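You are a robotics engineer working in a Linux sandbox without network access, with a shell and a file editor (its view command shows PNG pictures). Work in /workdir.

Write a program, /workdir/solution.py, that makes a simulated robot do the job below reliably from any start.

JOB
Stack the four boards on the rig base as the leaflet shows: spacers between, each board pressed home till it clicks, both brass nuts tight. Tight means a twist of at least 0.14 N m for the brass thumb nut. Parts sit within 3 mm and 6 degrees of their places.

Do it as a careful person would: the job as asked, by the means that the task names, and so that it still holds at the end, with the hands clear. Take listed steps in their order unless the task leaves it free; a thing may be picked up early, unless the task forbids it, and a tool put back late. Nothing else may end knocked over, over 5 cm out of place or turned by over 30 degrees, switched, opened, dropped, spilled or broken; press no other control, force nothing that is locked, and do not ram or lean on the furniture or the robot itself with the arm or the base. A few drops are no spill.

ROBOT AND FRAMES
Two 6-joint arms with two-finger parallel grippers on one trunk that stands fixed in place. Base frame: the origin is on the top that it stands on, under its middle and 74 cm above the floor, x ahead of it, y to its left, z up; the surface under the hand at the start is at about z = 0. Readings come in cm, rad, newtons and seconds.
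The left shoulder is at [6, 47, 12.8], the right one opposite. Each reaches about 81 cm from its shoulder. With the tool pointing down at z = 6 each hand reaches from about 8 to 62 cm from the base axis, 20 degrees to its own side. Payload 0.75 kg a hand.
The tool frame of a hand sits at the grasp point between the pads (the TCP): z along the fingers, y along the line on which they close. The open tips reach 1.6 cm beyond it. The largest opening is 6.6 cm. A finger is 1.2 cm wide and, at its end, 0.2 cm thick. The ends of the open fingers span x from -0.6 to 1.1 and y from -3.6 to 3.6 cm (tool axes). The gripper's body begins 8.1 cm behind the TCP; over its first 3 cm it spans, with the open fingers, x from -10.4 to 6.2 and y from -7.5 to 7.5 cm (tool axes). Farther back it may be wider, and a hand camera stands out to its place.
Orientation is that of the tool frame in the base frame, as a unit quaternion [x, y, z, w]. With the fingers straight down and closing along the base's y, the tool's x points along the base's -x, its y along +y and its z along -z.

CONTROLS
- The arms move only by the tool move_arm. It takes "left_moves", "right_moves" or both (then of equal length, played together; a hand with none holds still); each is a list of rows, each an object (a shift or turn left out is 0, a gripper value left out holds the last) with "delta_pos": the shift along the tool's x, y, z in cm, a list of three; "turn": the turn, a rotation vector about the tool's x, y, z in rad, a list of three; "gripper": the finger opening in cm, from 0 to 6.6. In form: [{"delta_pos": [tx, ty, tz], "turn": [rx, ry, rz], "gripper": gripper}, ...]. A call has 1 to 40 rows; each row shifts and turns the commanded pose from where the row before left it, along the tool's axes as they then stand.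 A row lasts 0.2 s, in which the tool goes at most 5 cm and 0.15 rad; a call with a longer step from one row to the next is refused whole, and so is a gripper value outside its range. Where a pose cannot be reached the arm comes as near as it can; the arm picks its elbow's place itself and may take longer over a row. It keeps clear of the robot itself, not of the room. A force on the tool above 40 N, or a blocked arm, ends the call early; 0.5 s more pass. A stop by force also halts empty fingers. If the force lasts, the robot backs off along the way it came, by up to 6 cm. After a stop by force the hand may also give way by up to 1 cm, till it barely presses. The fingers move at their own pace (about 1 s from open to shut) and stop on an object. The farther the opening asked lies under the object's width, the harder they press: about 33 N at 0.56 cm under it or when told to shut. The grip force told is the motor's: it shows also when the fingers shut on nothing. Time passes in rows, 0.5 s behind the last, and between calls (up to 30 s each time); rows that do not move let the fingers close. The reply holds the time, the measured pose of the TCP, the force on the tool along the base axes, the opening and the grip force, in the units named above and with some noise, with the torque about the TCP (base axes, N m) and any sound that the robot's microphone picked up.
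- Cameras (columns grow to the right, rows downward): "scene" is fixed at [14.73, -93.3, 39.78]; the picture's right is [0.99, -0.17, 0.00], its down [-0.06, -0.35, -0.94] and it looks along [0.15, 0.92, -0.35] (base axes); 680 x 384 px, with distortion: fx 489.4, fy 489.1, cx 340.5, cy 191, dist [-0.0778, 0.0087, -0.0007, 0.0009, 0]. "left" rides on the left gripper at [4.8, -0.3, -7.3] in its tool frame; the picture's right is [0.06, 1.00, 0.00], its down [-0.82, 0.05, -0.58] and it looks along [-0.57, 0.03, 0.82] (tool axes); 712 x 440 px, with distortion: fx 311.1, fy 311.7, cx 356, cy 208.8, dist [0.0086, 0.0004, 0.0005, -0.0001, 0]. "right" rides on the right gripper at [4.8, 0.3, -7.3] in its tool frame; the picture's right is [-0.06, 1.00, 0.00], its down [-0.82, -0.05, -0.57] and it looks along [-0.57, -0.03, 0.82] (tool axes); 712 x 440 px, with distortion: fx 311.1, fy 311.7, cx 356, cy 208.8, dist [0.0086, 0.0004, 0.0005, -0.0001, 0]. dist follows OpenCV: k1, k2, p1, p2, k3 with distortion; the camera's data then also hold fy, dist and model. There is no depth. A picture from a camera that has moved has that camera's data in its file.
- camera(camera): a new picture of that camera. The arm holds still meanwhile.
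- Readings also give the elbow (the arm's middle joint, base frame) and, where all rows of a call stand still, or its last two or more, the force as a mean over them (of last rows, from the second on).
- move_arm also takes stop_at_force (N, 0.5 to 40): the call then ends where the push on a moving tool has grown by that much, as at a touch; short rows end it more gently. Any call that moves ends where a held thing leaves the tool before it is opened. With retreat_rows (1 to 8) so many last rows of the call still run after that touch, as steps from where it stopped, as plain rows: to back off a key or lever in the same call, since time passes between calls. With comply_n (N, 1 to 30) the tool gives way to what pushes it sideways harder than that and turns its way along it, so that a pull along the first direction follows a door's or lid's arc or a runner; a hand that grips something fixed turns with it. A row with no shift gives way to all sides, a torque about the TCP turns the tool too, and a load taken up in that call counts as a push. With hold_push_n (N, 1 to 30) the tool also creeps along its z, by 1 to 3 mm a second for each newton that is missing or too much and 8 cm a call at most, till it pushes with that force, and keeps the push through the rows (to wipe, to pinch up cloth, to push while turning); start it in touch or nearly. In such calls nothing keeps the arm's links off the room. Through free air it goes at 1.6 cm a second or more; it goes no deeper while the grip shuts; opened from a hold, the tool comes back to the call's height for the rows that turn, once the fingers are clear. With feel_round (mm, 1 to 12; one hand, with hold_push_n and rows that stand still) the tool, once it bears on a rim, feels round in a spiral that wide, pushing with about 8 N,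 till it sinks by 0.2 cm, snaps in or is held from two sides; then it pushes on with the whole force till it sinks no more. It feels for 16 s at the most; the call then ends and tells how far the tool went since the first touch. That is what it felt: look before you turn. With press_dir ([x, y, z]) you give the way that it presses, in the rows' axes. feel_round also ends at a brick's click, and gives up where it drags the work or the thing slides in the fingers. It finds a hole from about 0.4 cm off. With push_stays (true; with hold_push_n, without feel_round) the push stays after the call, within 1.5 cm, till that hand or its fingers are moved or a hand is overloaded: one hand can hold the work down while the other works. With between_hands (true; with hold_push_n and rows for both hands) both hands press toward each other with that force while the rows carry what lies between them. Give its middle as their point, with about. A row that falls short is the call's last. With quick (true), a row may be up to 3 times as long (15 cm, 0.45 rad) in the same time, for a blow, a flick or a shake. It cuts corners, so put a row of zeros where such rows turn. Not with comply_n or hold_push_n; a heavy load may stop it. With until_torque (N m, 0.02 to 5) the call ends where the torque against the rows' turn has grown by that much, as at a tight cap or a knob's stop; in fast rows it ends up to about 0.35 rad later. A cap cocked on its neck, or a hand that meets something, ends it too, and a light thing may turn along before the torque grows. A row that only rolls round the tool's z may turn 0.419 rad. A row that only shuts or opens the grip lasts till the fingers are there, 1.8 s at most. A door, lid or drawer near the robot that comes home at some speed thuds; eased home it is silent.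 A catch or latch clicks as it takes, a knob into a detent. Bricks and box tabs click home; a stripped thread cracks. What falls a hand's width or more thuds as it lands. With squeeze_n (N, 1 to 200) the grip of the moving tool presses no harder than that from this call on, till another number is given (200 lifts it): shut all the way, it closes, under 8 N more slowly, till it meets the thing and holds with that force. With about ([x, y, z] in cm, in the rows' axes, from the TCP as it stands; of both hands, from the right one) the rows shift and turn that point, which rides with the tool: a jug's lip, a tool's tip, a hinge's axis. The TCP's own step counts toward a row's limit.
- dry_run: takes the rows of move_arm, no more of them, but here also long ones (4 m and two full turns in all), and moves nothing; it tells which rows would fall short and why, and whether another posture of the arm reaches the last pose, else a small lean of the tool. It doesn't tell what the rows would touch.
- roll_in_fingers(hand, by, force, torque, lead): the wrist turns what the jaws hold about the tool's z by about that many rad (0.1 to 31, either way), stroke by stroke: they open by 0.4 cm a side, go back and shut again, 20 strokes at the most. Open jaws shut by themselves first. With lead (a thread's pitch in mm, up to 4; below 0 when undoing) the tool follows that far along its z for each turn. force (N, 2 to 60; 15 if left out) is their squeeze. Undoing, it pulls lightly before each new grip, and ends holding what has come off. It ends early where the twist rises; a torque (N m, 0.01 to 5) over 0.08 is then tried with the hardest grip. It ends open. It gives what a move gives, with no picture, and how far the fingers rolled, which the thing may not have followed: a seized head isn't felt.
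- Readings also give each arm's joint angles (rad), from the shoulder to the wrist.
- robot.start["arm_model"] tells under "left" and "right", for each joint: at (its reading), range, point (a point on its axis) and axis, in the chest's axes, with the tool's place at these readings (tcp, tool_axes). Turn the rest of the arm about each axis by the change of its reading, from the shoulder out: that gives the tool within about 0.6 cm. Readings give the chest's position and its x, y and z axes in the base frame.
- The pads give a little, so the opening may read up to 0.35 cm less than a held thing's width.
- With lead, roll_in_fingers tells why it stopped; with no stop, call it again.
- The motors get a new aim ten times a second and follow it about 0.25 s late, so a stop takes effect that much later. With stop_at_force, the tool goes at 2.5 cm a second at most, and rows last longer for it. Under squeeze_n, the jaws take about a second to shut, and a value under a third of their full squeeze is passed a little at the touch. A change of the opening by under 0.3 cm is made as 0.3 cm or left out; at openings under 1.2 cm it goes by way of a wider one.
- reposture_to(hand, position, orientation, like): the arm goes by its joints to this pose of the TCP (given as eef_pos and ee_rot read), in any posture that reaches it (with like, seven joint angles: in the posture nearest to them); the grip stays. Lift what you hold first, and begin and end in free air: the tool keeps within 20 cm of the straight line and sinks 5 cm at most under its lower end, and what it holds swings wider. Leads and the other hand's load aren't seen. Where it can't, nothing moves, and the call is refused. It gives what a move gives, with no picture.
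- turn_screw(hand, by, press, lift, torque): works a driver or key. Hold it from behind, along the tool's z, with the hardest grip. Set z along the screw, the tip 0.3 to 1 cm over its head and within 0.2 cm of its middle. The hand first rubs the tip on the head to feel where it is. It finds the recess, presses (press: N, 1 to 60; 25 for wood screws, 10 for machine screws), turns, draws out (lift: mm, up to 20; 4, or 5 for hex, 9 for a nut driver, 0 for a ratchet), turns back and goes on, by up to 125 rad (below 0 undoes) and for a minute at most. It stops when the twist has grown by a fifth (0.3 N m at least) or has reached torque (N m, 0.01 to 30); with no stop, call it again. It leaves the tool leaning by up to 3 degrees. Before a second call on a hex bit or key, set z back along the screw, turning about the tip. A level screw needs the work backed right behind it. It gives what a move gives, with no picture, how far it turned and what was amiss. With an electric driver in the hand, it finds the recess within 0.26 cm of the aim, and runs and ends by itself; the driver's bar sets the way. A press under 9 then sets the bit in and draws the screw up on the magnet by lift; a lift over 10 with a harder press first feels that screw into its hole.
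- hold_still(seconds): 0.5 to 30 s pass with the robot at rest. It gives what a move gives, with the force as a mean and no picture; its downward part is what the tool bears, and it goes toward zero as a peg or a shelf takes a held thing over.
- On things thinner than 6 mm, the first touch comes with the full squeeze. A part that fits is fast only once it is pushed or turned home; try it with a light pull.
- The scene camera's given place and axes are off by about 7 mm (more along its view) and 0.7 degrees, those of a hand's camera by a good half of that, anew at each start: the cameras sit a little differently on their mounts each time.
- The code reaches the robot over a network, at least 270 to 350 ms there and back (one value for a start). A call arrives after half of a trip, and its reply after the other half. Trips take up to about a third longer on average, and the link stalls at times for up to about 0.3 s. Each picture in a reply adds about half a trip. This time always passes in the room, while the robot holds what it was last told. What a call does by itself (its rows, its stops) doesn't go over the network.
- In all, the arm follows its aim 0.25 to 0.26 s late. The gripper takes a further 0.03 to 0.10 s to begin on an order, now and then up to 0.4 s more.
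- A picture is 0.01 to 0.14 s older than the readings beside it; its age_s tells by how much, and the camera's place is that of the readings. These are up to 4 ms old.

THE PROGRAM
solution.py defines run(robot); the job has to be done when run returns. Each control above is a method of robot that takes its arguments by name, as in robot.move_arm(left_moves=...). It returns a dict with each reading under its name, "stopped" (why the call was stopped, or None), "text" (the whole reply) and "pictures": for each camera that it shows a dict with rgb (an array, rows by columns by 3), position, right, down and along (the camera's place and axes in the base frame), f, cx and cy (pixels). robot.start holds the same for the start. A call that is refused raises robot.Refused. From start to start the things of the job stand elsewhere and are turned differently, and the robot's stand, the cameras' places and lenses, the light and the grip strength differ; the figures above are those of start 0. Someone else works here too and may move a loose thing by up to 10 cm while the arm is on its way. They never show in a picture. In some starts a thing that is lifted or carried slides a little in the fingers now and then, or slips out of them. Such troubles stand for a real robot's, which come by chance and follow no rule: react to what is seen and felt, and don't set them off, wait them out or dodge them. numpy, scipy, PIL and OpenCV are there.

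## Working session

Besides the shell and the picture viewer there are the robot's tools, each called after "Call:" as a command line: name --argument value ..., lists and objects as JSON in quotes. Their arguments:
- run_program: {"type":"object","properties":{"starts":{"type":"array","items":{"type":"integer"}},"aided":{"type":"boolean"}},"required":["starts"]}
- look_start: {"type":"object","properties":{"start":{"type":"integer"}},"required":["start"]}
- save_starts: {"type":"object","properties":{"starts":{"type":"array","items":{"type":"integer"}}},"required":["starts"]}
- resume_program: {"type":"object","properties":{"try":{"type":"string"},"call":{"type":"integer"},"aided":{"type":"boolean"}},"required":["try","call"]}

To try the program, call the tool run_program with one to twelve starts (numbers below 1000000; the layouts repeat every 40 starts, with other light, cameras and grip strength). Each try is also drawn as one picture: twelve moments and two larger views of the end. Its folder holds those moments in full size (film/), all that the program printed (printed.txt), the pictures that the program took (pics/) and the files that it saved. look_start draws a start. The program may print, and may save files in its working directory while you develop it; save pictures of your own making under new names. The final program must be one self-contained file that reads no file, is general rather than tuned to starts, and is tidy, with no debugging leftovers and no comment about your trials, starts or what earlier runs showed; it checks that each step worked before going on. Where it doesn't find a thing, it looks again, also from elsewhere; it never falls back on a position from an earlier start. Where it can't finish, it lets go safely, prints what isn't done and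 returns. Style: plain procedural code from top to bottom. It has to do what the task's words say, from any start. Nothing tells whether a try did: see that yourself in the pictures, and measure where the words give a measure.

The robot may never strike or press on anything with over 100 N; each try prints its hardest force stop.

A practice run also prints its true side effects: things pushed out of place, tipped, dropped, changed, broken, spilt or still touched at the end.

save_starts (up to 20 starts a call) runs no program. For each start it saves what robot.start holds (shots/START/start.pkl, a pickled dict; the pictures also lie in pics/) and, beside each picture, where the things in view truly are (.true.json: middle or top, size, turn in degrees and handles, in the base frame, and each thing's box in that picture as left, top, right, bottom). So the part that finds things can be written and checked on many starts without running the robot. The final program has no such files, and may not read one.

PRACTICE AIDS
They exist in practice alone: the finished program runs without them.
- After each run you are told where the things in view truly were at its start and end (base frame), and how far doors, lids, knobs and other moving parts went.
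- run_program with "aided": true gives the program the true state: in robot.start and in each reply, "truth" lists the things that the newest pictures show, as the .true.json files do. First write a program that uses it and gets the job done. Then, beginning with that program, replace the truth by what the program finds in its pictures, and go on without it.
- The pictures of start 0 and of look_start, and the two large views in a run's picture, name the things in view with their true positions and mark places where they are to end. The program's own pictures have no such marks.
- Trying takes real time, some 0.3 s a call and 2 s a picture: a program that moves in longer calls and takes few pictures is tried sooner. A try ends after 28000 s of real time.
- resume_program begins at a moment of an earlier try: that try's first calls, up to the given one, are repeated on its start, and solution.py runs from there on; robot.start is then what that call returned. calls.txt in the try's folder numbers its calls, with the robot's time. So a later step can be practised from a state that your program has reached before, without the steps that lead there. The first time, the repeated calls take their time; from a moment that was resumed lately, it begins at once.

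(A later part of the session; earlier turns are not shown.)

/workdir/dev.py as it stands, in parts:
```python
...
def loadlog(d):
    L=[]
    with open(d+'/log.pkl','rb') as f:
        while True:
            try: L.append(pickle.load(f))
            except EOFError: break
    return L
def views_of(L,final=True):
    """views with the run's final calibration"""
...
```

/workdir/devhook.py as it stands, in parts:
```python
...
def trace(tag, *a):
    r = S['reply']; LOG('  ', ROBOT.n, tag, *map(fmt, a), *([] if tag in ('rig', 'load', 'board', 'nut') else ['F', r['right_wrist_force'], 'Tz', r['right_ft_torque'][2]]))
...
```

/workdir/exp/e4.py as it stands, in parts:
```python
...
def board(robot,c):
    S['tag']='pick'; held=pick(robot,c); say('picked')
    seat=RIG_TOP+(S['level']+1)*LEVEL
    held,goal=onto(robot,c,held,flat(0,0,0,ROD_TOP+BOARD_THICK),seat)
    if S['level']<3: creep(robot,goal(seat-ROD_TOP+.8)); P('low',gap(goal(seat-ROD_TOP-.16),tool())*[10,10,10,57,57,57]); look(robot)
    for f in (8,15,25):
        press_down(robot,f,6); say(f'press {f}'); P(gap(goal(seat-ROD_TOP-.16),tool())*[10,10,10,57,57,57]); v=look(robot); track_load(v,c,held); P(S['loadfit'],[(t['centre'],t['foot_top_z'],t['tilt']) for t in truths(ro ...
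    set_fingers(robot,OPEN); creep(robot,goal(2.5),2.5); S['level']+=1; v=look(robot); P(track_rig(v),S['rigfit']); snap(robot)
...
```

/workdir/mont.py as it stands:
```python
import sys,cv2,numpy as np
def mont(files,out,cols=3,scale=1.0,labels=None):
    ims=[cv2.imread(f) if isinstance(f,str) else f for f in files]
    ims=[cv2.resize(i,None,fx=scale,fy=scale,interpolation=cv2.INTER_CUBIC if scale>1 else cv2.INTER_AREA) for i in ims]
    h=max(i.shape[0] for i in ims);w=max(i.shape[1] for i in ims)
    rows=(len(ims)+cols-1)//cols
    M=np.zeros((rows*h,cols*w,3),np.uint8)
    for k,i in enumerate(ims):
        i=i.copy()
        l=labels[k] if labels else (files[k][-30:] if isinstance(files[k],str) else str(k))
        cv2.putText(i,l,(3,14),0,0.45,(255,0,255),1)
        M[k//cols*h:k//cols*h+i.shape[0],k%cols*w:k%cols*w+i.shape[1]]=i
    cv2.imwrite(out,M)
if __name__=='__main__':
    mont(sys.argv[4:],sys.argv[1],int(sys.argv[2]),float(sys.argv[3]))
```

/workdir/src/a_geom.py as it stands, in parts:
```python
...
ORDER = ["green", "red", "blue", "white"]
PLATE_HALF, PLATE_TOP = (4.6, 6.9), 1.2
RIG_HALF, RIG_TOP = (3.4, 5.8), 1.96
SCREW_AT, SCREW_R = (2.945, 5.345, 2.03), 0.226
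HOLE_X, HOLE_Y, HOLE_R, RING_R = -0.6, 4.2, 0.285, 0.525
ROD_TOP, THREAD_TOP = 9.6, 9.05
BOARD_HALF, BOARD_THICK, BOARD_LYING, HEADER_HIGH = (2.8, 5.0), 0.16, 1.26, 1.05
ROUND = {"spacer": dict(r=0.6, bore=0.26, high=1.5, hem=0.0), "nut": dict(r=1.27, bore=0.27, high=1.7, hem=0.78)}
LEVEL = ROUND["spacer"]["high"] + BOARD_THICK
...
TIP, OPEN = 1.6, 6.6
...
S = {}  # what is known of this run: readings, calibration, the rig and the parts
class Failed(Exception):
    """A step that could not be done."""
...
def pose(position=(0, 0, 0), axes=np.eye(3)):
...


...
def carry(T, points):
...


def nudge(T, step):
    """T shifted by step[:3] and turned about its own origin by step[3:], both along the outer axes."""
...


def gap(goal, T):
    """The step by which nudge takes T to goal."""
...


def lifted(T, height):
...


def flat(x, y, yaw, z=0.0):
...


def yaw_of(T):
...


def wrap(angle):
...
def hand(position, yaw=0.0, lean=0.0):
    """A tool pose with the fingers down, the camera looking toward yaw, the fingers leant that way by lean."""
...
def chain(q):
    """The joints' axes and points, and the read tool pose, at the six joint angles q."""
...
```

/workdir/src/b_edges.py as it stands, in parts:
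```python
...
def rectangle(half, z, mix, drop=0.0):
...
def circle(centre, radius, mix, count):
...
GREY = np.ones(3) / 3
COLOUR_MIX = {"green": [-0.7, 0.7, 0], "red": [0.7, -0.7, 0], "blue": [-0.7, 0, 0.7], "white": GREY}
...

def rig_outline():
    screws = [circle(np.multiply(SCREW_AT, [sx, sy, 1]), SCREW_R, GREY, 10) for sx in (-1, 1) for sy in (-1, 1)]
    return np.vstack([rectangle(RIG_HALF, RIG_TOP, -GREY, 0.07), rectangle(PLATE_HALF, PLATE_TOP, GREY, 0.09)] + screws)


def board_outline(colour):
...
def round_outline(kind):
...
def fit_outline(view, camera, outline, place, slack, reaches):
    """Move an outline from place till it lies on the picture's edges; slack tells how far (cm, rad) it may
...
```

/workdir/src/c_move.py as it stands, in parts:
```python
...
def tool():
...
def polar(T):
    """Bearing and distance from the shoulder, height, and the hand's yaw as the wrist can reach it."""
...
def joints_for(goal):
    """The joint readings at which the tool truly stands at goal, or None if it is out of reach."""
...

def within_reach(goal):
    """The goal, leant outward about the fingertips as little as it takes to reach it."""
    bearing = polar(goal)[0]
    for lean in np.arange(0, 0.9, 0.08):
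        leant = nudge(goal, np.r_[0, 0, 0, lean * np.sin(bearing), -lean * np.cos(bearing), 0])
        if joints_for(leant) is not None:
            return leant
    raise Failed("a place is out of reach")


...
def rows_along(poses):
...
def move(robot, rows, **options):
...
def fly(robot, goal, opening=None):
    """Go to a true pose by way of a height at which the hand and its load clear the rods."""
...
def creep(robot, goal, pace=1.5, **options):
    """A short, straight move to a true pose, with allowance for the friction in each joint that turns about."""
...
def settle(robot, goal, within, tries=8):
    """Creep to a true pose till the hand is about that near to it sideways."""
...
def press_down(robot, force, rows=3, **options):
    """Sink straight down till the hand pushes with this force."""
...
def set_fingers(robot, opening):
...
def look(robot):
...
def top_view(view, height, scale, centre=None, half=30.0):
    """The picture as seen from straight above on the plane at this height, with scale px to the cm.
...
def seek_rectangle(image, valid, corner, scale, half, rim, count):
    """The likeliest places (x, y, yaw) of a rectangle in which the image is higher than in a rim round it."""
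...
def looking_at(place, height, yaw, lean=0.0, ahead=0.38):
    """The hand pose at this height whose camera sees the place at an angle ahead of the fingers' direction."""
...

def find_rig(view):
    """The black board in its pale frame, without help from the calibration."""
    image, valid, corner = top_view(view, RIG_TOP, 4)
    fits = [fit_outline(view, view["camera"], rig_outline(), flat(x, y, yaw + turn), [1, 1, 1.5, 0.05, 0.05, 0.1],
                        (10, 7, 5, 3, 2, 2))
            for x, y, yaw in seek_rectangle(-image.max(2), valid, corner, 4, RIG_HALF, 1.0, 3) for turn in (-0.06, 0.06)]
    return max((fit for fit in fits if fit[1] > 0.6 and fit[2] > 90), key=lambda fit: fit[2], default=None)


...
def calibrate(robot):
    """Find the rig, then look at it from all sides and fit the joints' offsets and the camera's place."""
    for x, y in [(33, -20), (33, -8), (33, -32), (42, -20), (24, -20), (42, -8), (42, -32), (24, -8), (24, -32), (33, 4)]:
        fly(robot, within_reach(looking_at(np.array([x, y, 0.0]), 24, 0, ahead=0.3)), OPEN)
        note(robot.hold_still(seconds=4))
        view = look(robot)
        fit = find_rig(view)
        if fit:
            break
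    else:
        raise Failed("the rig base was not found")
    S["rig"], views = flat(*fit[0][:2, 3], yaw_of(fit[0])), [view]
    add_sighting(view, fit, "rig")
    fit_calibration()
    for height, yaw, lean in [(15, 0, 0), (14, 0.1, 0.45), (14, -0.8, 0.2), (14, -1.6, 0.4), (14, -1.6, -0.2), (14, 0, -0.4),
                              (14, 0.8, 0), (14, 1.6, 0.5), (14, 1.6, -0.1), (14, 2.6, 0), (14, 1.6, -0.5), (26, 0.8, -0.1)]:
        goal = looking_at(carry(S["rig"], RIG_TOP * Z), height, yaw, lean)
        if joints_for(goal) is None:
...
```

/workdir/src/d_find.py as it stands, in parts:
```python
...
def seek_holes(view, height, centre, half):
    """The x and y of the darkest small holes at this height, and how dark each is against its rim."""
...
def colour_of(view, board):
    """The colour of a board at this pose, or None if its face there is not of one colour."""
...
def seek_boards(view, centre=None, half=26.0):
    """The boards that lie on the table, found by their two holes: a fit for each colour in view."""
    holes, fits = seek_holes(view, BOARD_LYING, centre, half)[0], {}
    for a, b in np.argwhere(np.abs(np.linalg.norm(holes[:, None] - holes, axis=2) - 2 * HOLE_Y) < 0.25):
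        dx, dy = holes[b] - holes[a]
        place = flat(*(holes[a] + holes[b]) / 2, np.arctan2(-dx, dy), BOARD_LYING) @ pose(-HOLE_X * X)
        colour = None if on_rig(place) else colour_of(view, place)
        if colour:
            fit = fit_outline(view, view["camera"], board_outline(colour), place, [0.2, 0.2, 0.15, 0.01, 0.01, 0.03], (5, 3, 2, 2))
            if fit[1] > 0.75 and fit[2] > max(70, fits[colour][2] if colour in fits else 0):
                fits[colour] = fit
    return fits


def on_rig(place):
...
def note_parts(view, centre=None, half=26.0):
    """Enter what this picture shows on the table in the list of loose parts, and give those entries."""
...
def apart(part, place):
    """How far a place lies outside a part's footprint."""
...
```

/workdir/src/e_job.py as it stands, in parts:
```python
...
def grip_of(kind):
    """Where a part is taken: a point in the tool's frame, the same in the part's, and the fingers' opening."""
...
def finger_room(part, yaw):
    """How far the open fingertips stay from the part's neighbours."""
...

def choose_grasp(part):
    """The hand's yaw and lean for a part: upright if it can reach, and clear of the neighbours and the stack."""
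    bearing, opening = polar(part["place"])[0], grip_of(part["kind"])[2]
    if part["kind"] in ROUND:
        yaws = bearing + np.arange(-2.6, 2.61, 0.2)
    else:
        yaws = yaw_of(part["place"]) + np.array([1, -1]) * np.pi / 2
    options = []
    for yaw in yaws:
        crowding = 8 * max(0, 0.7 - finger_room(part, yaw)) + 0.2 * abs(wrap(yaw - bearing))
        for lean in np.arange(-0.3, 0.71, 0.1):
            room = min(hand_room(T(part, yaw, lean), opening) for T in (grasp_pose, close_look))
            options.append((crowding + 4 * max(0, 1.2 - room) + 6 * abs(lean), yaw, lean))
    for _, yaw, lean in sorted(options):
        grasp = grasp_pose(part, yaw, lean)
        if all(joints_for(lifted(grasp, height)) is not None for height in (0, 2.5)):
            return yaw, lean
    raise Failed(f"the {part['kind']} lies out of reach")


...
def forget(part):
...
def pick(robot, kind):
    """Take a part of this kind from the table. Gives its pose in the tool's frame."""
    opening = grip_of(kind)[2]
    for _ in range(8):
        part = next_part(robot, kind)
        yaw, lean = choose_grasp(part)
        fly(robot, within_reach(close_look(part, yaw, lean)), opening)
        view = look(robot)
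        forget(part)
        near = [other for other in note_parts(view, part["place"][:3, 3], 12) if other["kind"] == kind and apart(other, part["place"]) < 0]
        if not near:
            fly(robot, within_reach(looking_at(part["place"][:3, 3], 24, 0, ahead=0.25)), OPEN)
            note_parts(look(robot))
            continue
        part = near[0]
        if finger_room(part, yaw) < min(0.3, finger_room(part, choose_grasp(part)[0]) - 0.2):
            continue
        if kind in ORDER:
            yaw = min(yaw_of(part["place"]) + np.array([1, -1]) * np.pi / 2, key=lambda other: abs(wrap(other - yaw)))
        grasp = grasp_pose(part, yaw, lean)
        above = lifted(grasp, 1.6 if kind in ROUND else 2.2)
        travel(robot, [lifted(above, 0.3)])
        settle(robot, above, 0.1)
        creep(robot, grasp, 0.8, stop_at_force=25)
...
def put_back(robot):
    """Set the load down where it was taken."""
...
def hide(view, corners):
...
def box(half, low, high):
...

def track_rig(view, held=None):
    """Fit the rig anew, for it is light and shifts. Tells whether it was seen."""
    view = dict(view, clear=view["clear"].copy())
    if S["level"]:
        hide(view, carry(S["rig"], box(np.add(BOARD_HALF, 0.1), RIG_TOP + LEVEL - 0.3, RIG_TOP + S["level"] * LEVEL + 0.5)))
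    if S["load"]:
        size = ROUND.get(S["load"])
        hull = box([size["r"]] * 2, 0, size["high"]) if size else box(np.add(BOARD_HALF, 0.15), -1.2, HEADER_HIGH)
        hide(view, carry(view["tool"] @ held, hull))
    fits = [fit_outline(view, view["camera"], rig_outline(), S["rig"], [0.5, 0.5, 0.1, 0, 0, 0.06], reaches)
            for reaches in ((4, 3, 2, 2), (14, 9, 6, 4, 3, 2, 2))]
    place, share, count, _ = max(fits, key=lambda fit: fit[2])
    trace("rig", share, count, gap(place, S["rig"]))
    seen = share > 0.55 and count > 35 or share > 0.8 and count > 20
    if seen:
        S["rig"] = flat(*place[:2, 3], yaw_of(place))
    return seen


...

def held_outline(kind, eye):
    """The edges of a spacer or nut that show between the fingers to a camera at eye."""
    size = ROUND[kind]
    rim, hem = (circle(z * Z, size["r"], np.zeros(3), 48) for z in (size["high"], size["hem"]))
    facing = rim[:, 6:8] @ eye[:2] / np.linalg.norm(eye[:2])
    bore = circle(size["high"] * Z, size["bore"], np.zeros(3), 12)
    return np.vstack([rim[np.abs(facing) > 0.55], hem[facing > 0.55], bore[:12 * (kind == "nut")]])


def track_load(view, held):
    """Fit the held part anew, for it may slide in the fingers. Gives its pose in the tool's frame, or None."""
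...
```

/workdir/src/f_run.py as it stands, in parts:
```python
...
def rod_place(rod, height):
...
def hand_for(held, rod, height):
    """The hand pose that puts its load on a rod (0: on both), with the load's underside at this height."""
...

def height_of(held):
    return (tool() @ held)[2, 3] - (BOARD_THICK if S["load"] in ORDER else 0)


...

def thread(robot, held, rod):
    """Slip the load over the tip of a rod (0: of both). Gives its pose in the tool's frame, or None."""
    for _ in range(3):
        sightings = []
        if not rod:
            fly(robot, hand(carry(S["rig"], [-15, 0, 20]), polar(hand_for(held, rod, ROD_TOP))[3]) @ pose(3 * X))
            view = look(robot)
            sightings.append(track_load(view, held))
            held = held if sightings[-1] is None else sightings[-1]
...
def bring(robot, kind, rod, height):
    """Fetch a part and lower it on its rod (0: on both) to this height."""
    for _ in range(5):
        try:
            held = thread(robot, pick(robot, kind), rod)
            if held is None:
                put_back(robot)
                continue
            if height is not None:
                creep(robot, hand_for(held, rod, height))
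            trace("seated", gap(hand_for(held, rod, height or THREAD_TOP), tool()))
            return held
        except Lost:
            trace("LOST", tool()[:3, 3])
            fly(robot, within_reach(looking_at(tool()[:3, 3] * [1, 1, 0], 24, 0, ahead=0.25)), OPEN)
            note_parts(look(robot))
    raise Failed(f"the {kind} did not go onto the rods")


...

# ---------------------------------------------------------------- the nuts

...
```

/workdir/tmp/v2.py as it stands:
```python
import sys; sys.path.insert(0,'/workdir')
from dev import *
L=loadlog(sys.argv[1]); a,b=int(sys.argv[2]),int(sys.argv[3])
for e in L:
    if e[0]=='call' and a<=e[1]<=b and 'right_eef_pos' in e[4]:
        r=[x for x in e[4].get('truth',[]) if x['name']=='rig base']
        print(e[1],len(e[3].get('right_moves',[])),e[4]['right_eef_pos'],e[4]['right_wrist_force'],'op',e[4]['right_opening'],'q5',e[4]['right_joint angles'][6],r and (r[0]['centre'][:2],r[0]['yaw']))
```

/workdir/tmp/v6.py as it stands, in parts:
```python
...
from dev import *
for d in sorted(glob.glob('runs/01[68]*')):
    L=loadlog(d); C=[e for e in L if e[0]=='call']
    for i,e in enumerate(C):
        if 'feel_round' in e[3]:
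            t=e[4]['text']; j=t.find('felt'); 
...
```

```bash
cd /workdir && python3 - <<'E'
import re
def sub(f,a,b,n=1):
    s=open(f).read(); assert s.count(a)>=1,(f,a); open(f,'w').write(s.replace(a,b) if n==0 else s.replace(a,b,n))
# --- reach checks
sub('src/c_move.py','''def within_reach(goal):''','''def reachable(robot, goal):
    """Whether the arm can take this pose with some room to spare toward its own base."""
    q, bearing = joints_for(goal), polar(goal)[0]
    if q is None or polar(goal)[1] > 24:
        return q is not None
    outward, read = np.r_[np.cos(bearing), np.sin(bearing), 0, 0, 0, 0], chain(q)[2]
    rows = rows_along([S["read"], nudge(read, 8 * outward), nudge(read, -0.6 * outward)])
    return "fall short" not in robot.dry_run(right_moves=rows)["text"]


def within_reach(goal):''')
sub('src/c_move.py','''def find_rig(view):''','''def look_down_on(robot, place):
    """A picture from above of a place on the table and its surroundings, as steep as the arm's reach allows."""
    bearing = polar(pose(place))[0]
    for height, lean, ahead in [(24, 0, 0.2), (20, 0, 0.2), (18, -0.2, 0.3), (20, 0.1, 0.3), (17, 0.2, 0.3), (15, 0.35, 0.3), (15, 0.5, 0.35)]:
        goal = looking_at(place, height, bearing, lean, ahead)
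        if reachable(robot, goal):
            break
    fly(robot, within_reach(goal), OPEN)
    return look(robot)


def find_rig(view):''')
sub('src/e_job.py','def choose_grasp(part):','def choose_grasp(robot, part):')
sub('src/e_job.py','''    bearing, opening = polar(part["place"])[0], grip_of(part["kind"])[2]
''','''    (bearing, distance, _, _), opening = polar(part["place"]), grip_of(part["kind"])[2]
''')
sub('src/e_job.py','''+ 0.2 * abs(wrap(yaw - bearing))
        for lean in np.arange(-0.3, 0.71, 0.1):''','''+ (0.2 if distance > 17 else 6) * abs(wrap(yaw - bearing))
        for lean in np.arange(-0.5, 0.71, 0.1):''')
sub('src/e_job.py','''        if all(joints_for(lifted(grasp, height)) is not None for height in (0, 2.5)):''','''        if reachable(robot, grasp) and reachable(robot, lifted(grasp, 2.5)):''')
sub('src/e_job.py','yaw, lean = choose_grasp(part)','yaw, lean = choose_grasp(robot, part)')
sub('src/e_job.py','''            fly(robot, within_reach(looking_at(part["place"][:3, 3], 24, 0, ahead=0.25)), OPEN)
            note_parts(look(robot))
''','''            note_parts(look_down_on(robot, part["place"][:3, 3]))
''')
sub('src/e_job.py','''        if finger_room(part, yaw) < min(0.3, finger_room(part, choose_grasp(part)[0]) - 0.2):''','''        if finger_room(part, yaw) < 0.3 and finger_room(part, yaw) < finger_room(part, choose_grasp(robot, part)[0]) - 0.2:''')
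sub('src/e_job.py','''        view = look(robot)
        forget(part)
        near = [other for other in note_parts(view, part["place"][:3, 3], 12) if other["kind"] == kind and apart(other, part["place"]) < 0]
        if not near:
''','''        seen = note_parts(look(robot), part["place"][:3, 3], 12)
        forget(part)
        near = [other for other in seen if other["kind"] == kind and apart(other, part["place"]) < 0]
        if not near:
''')
# --- boards: also refit from where they were last seen
sub('src/d_find.py','''    holes, fits = seek_holes(view, BOARD_LYING, centre, half)[0], {}
    for a, b in np.argwhere(np.abs(np.linalg.norm(holes[:, None] - holes, axis=2) - 2 * HOLE_Y) < 0.25):
        dx, dy = holes[b] - holes[a]
        place = flat(*(holes[a] + holes[b]) / 2, np.arctan2(-dx, dy), BOARD_LYING) @ pose(-HOLE_X * X)
        colour = None if on_rig(place) else colour_of(view, place)
        if colour:
            fit = fit_outline(view, view["camera"], board_outline(colour), place, [0.2, 0.2, 0.15, 0.01, 0.01, 0.03], (5, 3, 2, 2))
''','''    holes, fits = seek_holes(view, BOARD_LYING, centre, half)[0], {}
    guesses = [(part["place"], (12, 8)) for part in S["parts"] if part["kind"] in ORDER and centre is not None]
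    for a, b in np.argwhere(np.abs(np.linalg.norm(holes[:, None] - holes, axis=2) - 2 * HOLE_Y) < 0.25):
        dx, dy = holes[b] - holes[a]
        guesses.append((flat(*(holes[a] + holes[b]) / 2, np.arctan2(-dx, dy), BOARD_LYING) @ pose(-HOLE_X * X), ()))
    for place, reaches in guesses:
        colour = None if on_rig(place) else colour_of(view, place)
        if colour:
            fit = fit_outline(view, view["camera"], board_outline(colour), place, [0.2, 0.2, 0.15, 0.01, 0.01, 0.03], (*reaches, 5, 3, 2, 2))
''')
sub('src/f_run.py','''            fly(robot, within_reach(looking_at(tool()[:3, 3] * [1, 1, 0], 24, 0, ahead=0.25)), OPEN)
            note_parts(look(robot))
''','''            note_parts(look_down_on(robot, tool()[:3, 3] * [1, 1, 0]))
''')
E
cat > tmp/t30.py <<'E'
import sys; sys.path.insert(0,'/workdir')
from dev import *
L=loadlog('runs/018_start25'); V=views_of(L,final=False)
calls={e[1]:e for e in L if e[0]=='call'}
for v in V:
    if v['n'] in (253,271,289):
        S.update(v['S']); t=[t for t in calls[v['n']][4]['truth'] if 'white' in t['name']][0]
        p=[p for p in S['parts'] if p['kind']=='white'][0]
        f=seek_boards(v,p['place'][:3,3],12)
        print(v['n'],carry(S['own'],t['centre']),p['place'][:3,3],{k:(x[0][:3,3],x[1],x[2]) for k,x in f.items()})
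E
python3 tmp/t30.py
```

```text
253 [43.69  7.31  1.1 ] [43.87  7.25  1.26] {'white': (array([43.79,  7.24,  1.28]), np.float64(0.9453125), 121)}
271 [43.69  7.31  1.1 ] [43.93  7.32  1.26] {'white': (array([43.8 ,  7.24,  1.28]), np.float64(0.953125), 122)}
289 [43.69  7.31  1.1 ] [43.87  7.24  1.26] {'white': (array([43.78,  7.22,  1.3 ]), np.float64(0.953125), 122)}
```

```bash
cd /workdir && sed -n 1,40p runs/018_start19/trace.txt | grep -v "^ *File\|^  *[a-z~^]" | cut -c1-170 | head -24; python3 tmp/v2.py runs/018_start19 54 66 | cut -c1-140; python3 - <<'E'
from dev import *
import glob,re,collections
C=collections.Counter()
for d in sorted(glob.glob('runs/01[68]*')):
    for e in loadlog(d):
        if e[0]=='call' and e[3].get('feel_round'):
            C[re.sub(r'[\d.]+','#',str(e[4]['stopped'])[:200])+' || '+re.sub(r'-?[\d.]+','#',' '.join(l for l in e[4]['text'].split('\n') if 'felt' in l or 'feel' in l or 'sank' in l)[:200])]+=1
for k,v in C.items(): print(v,k)
E
```

```text
28 put_spacer -1 t 69.8
   37 load 0.91 30 [ 0.1  0.9  0.7 -0.1 -0.8  0. ]
   37 rig 0.94 119 [-0.1  0.   0.4 -0.   0.   0. ]
   39 aligned [-0.1  0.5 -0.7 -0.1  0.1 -0.2] F [0.7, 0.9, 3.9] Tz -0.05
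   40 down [-0.7  0.2  6.8 -0.   0.1 -0.3] F [0.2, -1.3, 1.8] Tz 0.07
   41 seated [-0.4 -0.5 -0.6 -0.2 -0.1  0.1] F [1.0, 0.1, 4.0] Tz 0.12
   42 rig 0.66 59 [-0.2  0.3  0.3 -0.   0.   0. ]
   42 load 0.73 24 [ 0.2 -0.1 -0.2 -0.1  3.1  0. ]
44 put_spacer 1 t 100.8
   53 load 0.87 26 [-0.4  0.8  0.5  0.1  0.2  0. ]
   53 rig 0.97 143 [ 0.3 -0.4  0.   0.   0.  -0. ]
   55 aligned [ 0.2 -0.3 -0.2 -0.2 -0.2  0. ] F [6.4, 8.3, -0.7] Tz -0.13
   56 down [-1.1 -0.8  2.2 -0.1  0.2 -0.1] F [2.2, 0.0, 5.8] Tz 0.06
   57 felt [-0.5 -0.1 77.8 -1.4  0.6 -3.4] F [3.5, 15.6, 8.6] Tz -0.1
   58 seated [-0.6  0.2  2.5 -0.8 -0.   0.5] F [-4.8, 3.2, 11.6] Tz 0.08
   59 rig 0.71 66 [-0.1  0.5  0.3 -0.  -0.   0.1]
   59 load 0.78 25 [ 0.1  0.1 -0.2  0.1  2.8 -0. ]
61 put_board green t 150.9
   72 load 0.83 67 [ 1.2  0.8  0.8 -0.1 -0.1 -0. ]
   72 rig 0.22 24 [ 0.4 -2.2 -0.2 -0.   0.   2.2]
   74 rig 0.00 0 [0. 0. 0. 0. 0. 0.]
   76 rig 0.00 0 [0. 0. 0. 0. 0. 0.]
   78 rig 0.00 0 [0. 0. 0. 0. 0. 0.]
   80 rig 0.00 0 [0. 0. 0. 0. 0. 0.]
54 2 [35.56, -8.56, 12.19] [8.8, 11.9, 0.1] op 1.03 q5 0.908 ([35.5, -12.0], -90.0)
55 2 [35.39, -8.59, 11.95] [6.4, 8.3, -0.7] op 1.03 q5 0.895 ([35.5, -12.0], -90.0)
56 8 [35.52, -8.54, 11.35] [2.2, 0.0, 5.8] op 1.03 q5 0.897 ([35.5, -12.0], -90.0)
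57 3 [35.5, -8.64, 3.8] [3.5, 15.6, 8.6] op 1.03 q5 0.829 ([35.5, -12.0], -90.0)
58 2 [35.5, -8.66, 3.81] [-4.8, 3.2, 11.6] op 1.03 q5 0.901 ([35.5, -12.0], -90.0)
60 1 [35.61, -8.98, 3.72] [-2.0, 6.7, 13.6] op 2.13 q5 0.908 ([35.5, -12.0], -90.0)
61 6 [36.52, -10.53, 10.67] [-1.1, -1.2, -5.1] op 2.24 q5 0.911 ([35.3, -12.9], -88.0)
62 23 [42.11, -29.63, 8.79] [0.2, 1.0, 2.3] op 6.54 q5 -1.138 []
64 3 [41.82, -26.78, 4.51] [-2.8, -1.0, 1.7] op 6.54 q5 -1.059 []
65 2 [42.15, -26.72, 4.47] [-9.2, -4.1, -0.4] op 6.54 q5 -1.059 []
66 2 [42.04, -26.73, 4.36] [8.9, 4.5, -1.5] op 6.54 q5 -1.061 []
16 stopped in row # (right hand): it sank and bears again, or is held from two sides; the commanded pose is now the measured one || stopped in row # (right hand): it sank and bears again, or is held from two sides; the commanded pose is now the measured one
5 None || 
```

```bash
cd /workdir && python3 - <<'E'
def sub(f,a,b):
    s=open(f).read(); assert s.count(a)==1,(f,a,s.count(a)); open(f,'w').write(s.replace(a,b))
def between(f,a,b,new):
    s=open(f).read(); i=s.index(a); j=s.index(b,i); open(f,'w').write(s[:i]+new+s[j:])
sub('src/b_edges.py','''def rig_outline():
    screws = [circle(np.multiply(SCREW_AT, [sx, sy, 1]), SCREW_R, GREY, 10) for sx in (-1, 1) for sy in (-1, 1)]
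    return np.vstack([rectangle(RIG_HALF, RIG_TOP, -GREY, 0.07), rectangle(PLATE_HALF, PLATE_TOP, GREY, 0.09)] + screws)
''','''def rig_outline(plate=True):
    screws = [circle(np.multiply(SCREW_AT, [sx, sy, 1]), SCREW_R, GREY, 10) for sx in (-1, 1) for sy in (-1, 1)]
    return np.vstack([rectangle(RIG_HALF, RIG_TOP, -GREY, 0.07)] + plate * [rectangle(PLATE_HALF, PLATE_TOP, GREY, 0.09)] + screws)
''')
between('src/e_job.py','def track_rig(','def held_outline(','''def refit_rig(view, guess, held):
    """Fits of the rig near a guess, by those of its edges that neither the stack nor the load hides."""
    view = dict(view, clear=view["clear"].copy())
    if S["level"]:
        hide(view, carry(guess, box(np.add(BOARD_HALF, 0.1), RIG_TOP + LEVEL - 0.3, RIG_TOP + S["level"] * LEVEL + 0.5)))
    if S["load"]:
        size = ROUND.get(S["load"])
        hull = box([size["r"]] * 2, 0, size["high"]) if size else box(np.add(BOARD_HALF, 0.15), -1.2, HEADER_HIGH)
        hide(view, carry(view["tool"] @ held, hull))
    fits = [fit_outline(view, view["camera"], rig_outline(plate), guess, [0.5, 0.5, 0.1, 0, 0, 0.06], reaches)
            for plate in (True, False) for reaches in ((4, 3, 2, 2), (14, 9, 6, 4, 3, 2, 2))]
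    trace("rig", [(round(float(f[1]), 2), f[2]) for f in fits], gap(max(fits, key=lambda fit: fit[2])[0], S["rig"]))
    return [fit for fit in fits if fit[1] > 0.6 and fit[2] > 35 or fit[1] > 0.8 and fit[2] > 20]


def track_rig(view, held=None, guesses=None):
    """Fit the rig anew, for it is light and shifts. Tells whether it was seen."""
    fits = [fit for guess in guesses or [S["rig"]] for fit in refit_rig(view, guess, held)]
    if fits:
        place = max(fits, key=lambda fit: fit[2])[0]
        S["rig"] = flat(*place[:2, 3], yaw_of(place))
    return bool(fits)


def locate_rig(robot):
    """With an empty hand, find the rig again, also if it has been moved: by its dark base or its top board."""
    for shift in [(0, 0, 0), (-5, 8, 0), (-5, -8, 0), (5, 8, 0), (5, -8, 0)]:
        view = look_down_on(robot, S["rig"][:3, 3] + shift)
        image, valid, corner = top_view(view, RIG_TOP + S["level"] * LEVEL, 4, S["rig"][:3, 3], 20)
        image, half = (image @ COLOUR_MIX[ORDER[S["level"] - 1]], BOARD_HALF) if S["level"] else (-image.max(2), RIG_HALF)
        guesses = [flat(x, y, yaw_of(S["rig"]) + wrap(2 * (yaw - yaw_of(S["rig"]))) / 2)
                   for x, y, yaw in seek_rectangle(image, valid, corner, 4, half, 0.8, 4)]
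        if track_rig(view, None, [S["rig"]] + guesses):
            return
    raise Failed("the rig base was not found again")


''')
between('src/f_run.py','def thread(','# ---------------------------------------------------------------- the nuts','''def hover(robot, held, rod, wary):
    """Carry the load to above its rod (0: both), and measure load and rig on the way. Gives the load's pose in
    the tool's frame; when wary, None if either is not seen or a round part seems to have slid down the fingers."""
    above = hand_for(held, rod, ROD_TOP + 1.5)
    beside = hand(carry(S["rig"], [-18, 0, 21]), polar(above)[3]) @ pose(3 * X)  # a board hides the rig below it
    fly(robot, above if rod else beside)
    view = look(robot)
    seen = track_load(view, held)
    slid = seen is None or rod and seen[0, 3] > held[0, 3] + 0.2
    held = held if seen is None else seen
    if (not track_rig(view, held) or slid) and wary:
        return None
    if not rod:
        fly(robot, hand_for(held, rod, ROD_TOP + 1.5))
        seen = track_load(look(robot), held)
    return held if seen is None else seen


def thread(robot, held, rod):
    """Slip the load over the tip of a rod (0: of both), by feel if need be. Tells whether it went on."""
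    creep(robot, hand_for(held, rod, ROD_TOP + 0.8))
    settle(robot, hand_for(held, rod, ROD_TOP + 0.35), 0.05)
    trace("aligned", gap(hand_for(held, rod, ROD_TOP + 0.35), tool()))
    creep(robot, hand_for(held, rod, ROD_TOP - 0.6), 0.3)
    trace("down", gap(hand_for(held, rod, ROD_TOP), tool()))
    if 0.1 < depth_of(held) < 0.28:
        creep(robot, lifted(tool(), -0.4), 0.3)
        trace("further", gap(hand_for(held, rod, ROD_TOP), tool()))
    if depth_of(held) < 0.28:
        reply = press_down(robot, 5, feel_round=3)
        for _ in range(3):
            if not reply["stopped"]:  # only a stop brings the command back from the search to where the hand is
                reply = move(robot, rows_along([S["read"], lifted(S["read"], -0.4)]), stop_at_force=0.5)
        trace("felt", gap(hand_for(held, rod, ROD_TOP), tool()))
    miss = gap(hand_for(held, rod, ROD_TOP) @ held, tool() @ held)
    return depth_of(held) >= 0.28 and np.hypot(*miss[:2]) < 0.55


def bring(robot, kind, rod, height=None):
    """Fetch a part, thread it on its rod (0: on both) and lower it to this height. The hand still holds it then."""
    wary = True
    for _ in range(6):
        try:
            held = pick(robot, kind)
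            if rod and joints_for(hand_for(held, rod, ROD_TOP + 2)) is None:
                held = held @ flat(0, 0, np.pi)
            for _ in range(3):
                held = hover(robot, held, rod, wary)
                if held is None:
                    break
                if thread(robot, held, rod):
                    if height is not None:
                        creep(robot, hand_for(held, rod, height))
                    trace("seated", gap(hand_for(held, rod, height or THREAD_TOP), tool()))
                    return
            trace("PUT BACK")
            wary = False
            put_back(robot)
            locate_rig(robot)
        except Lost:
            trace("LOST", tool()[:3, 3])
            if is_on_rod(robot, kind, rod):
                return
    raise Failed(f"the {kind} did not go onto its rod")


def put_spacer(robot, rod):
    seat = RIG_TOP + S["level"] * LEVEL
    bring(robot, "spacer", rod, seat + 0.1)
    set_fingers(robot, 2.2)
    creep(robot, lifted(tool(), ROD_TOP + 1.5 - seat), 2.5)
    view = look(robot)
    track_rig(view)
    fit = fit_outline(view, view["camera"], round_outline("spacer")[:36], rod_place(rod, seat), [0.1, 0.1, 0.1, 0, 0, 0], (4, 3, 2))
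    trace("spacer", fit[1], fit[2], gap(fit[0], rod_place(rod, seat)))


def put_board(robot, colour):
    S["clicks"], top = 0, RIG_TOP + (S["level"] + 1) * LEVEL
    bring(robot, colour, 0, top - BOARD_THICK + 0.4)
    set_fingers(robot, OPEN)
    yaw = polar(tool())[3]
    fly(robot, hand(carry(S["rig"], 14 * Z), yaw) @ pose(-1.5 * X))
    view = look(robot)
    place, share, count, _ = fit_outline(view, view["camera"], board_outline(colour), lifted(S["rig"], top + 0.1),
                                         [0.3, 0.3, 0.3, 0.03, 0.03, 0.05], (10, 7, 5, 3, 2, 2))
    trace("board", share, count, gap(place, lifted(S["rig"], top)))
    S["level"] += 1
    set_fingers(robot, 0)
    for force, x in [(18, 0), (28, 0), (28, 1.0), (28, -1.0)]:
        if S["clicks"]:
            break
        spot = hand(carry(S["rig"], [x, 0, top + 0.9]), yaw) @ pose([-0.4, 0, -TIP])
        creep(robot, lifted(spot, 1), 2.5)
        settle(robot, spot, 0.15, 2)
        press_down(robot, force, 10)
        trace("pressed", force, x, S["clicks"], gap(lifted(spot, -0.9), tool()))
        creep(robot, lifted(tool(), 4))


''')
between('src/f_run.py','def height_of(','def hover(','''def depth_of(held):
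    """How far the load's underside is below the rods' tips."""
    return ROD_TOP - (tool() @ held)[2, 3] + (BOARD_THICK if S["load"] in ORDER else 0)


''')
E
grep -h " board " runs/01[68]*/trace.txt | cut -c1-90 | awk 'NR%3==0'; grep -h "pressed" runs/018*/trace.txt | cut -c1-120 | awk 'NR%4==0'
```

```text
   234 board 0.81 56 [-0.1  0.9  1.7  0.2 -0.1 -0.1]
   180 board 0.89 63 [ 0.3 -0.1  2.   0.8  0.5 -0.2]
   115 board 0.88 58 [-0.2  0.4  1.  -0.5 -0.2  0.2]
   357 board 0.90 62 [-0.6  0.   2.6 -0.  -0.2 -0. ]
   212 board 0.89 64 [ 0.9  1.   1.6 -0.  -0.2 -0.5]
   152 board 0.90 61 [-0.  -0.3  1.7 -0.1  0.1  0.6]
   153 board 0.87 60 [ 0.2  0.5  0.9  0.5 -0.3  0.2]
   86 board 0.85 57 [ 0.1  0.2  2.3 -0.4  0.2  0. ]
   285 board 0.78 53 [-0.7 -0.3  3.1 -0.1 -2.1 -2.2]
   80 board 0.89 59 [ 1.   0.   1.6 -0.2  0.3 -0. ]
   278 pressed 18 0 1 [-0.6 -0.3 -0.3 -0.5  0.9  0. ] F [-1.6, -1.6, 19.9] Tz 0.03
   216 pressed 18 0 1 [-0.7 -0.4 -4.4 -1.   0.6 -0.4] F [-3.4, -2.7, 20.6] Tz -0.06
   295 pressed 18 0 1 [ 1.7 -0.1 -1.3 -0.3  0.7 -0.4] F [-3.5, -4.7, 19.7] Tz 0.06
   290 pressed 18 0 1 [-2.4  1.4 -0.1 -1.2  1.4  0.3] F [-3.5, -3.0, 19.2] Tz 0.06
   143 pressed 18 0 1 [ 0.4 -0.5 -0.1 -0.1  0.5 -0.2] F [-2.5, -2.8, 19.8] Tz 0.03
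```

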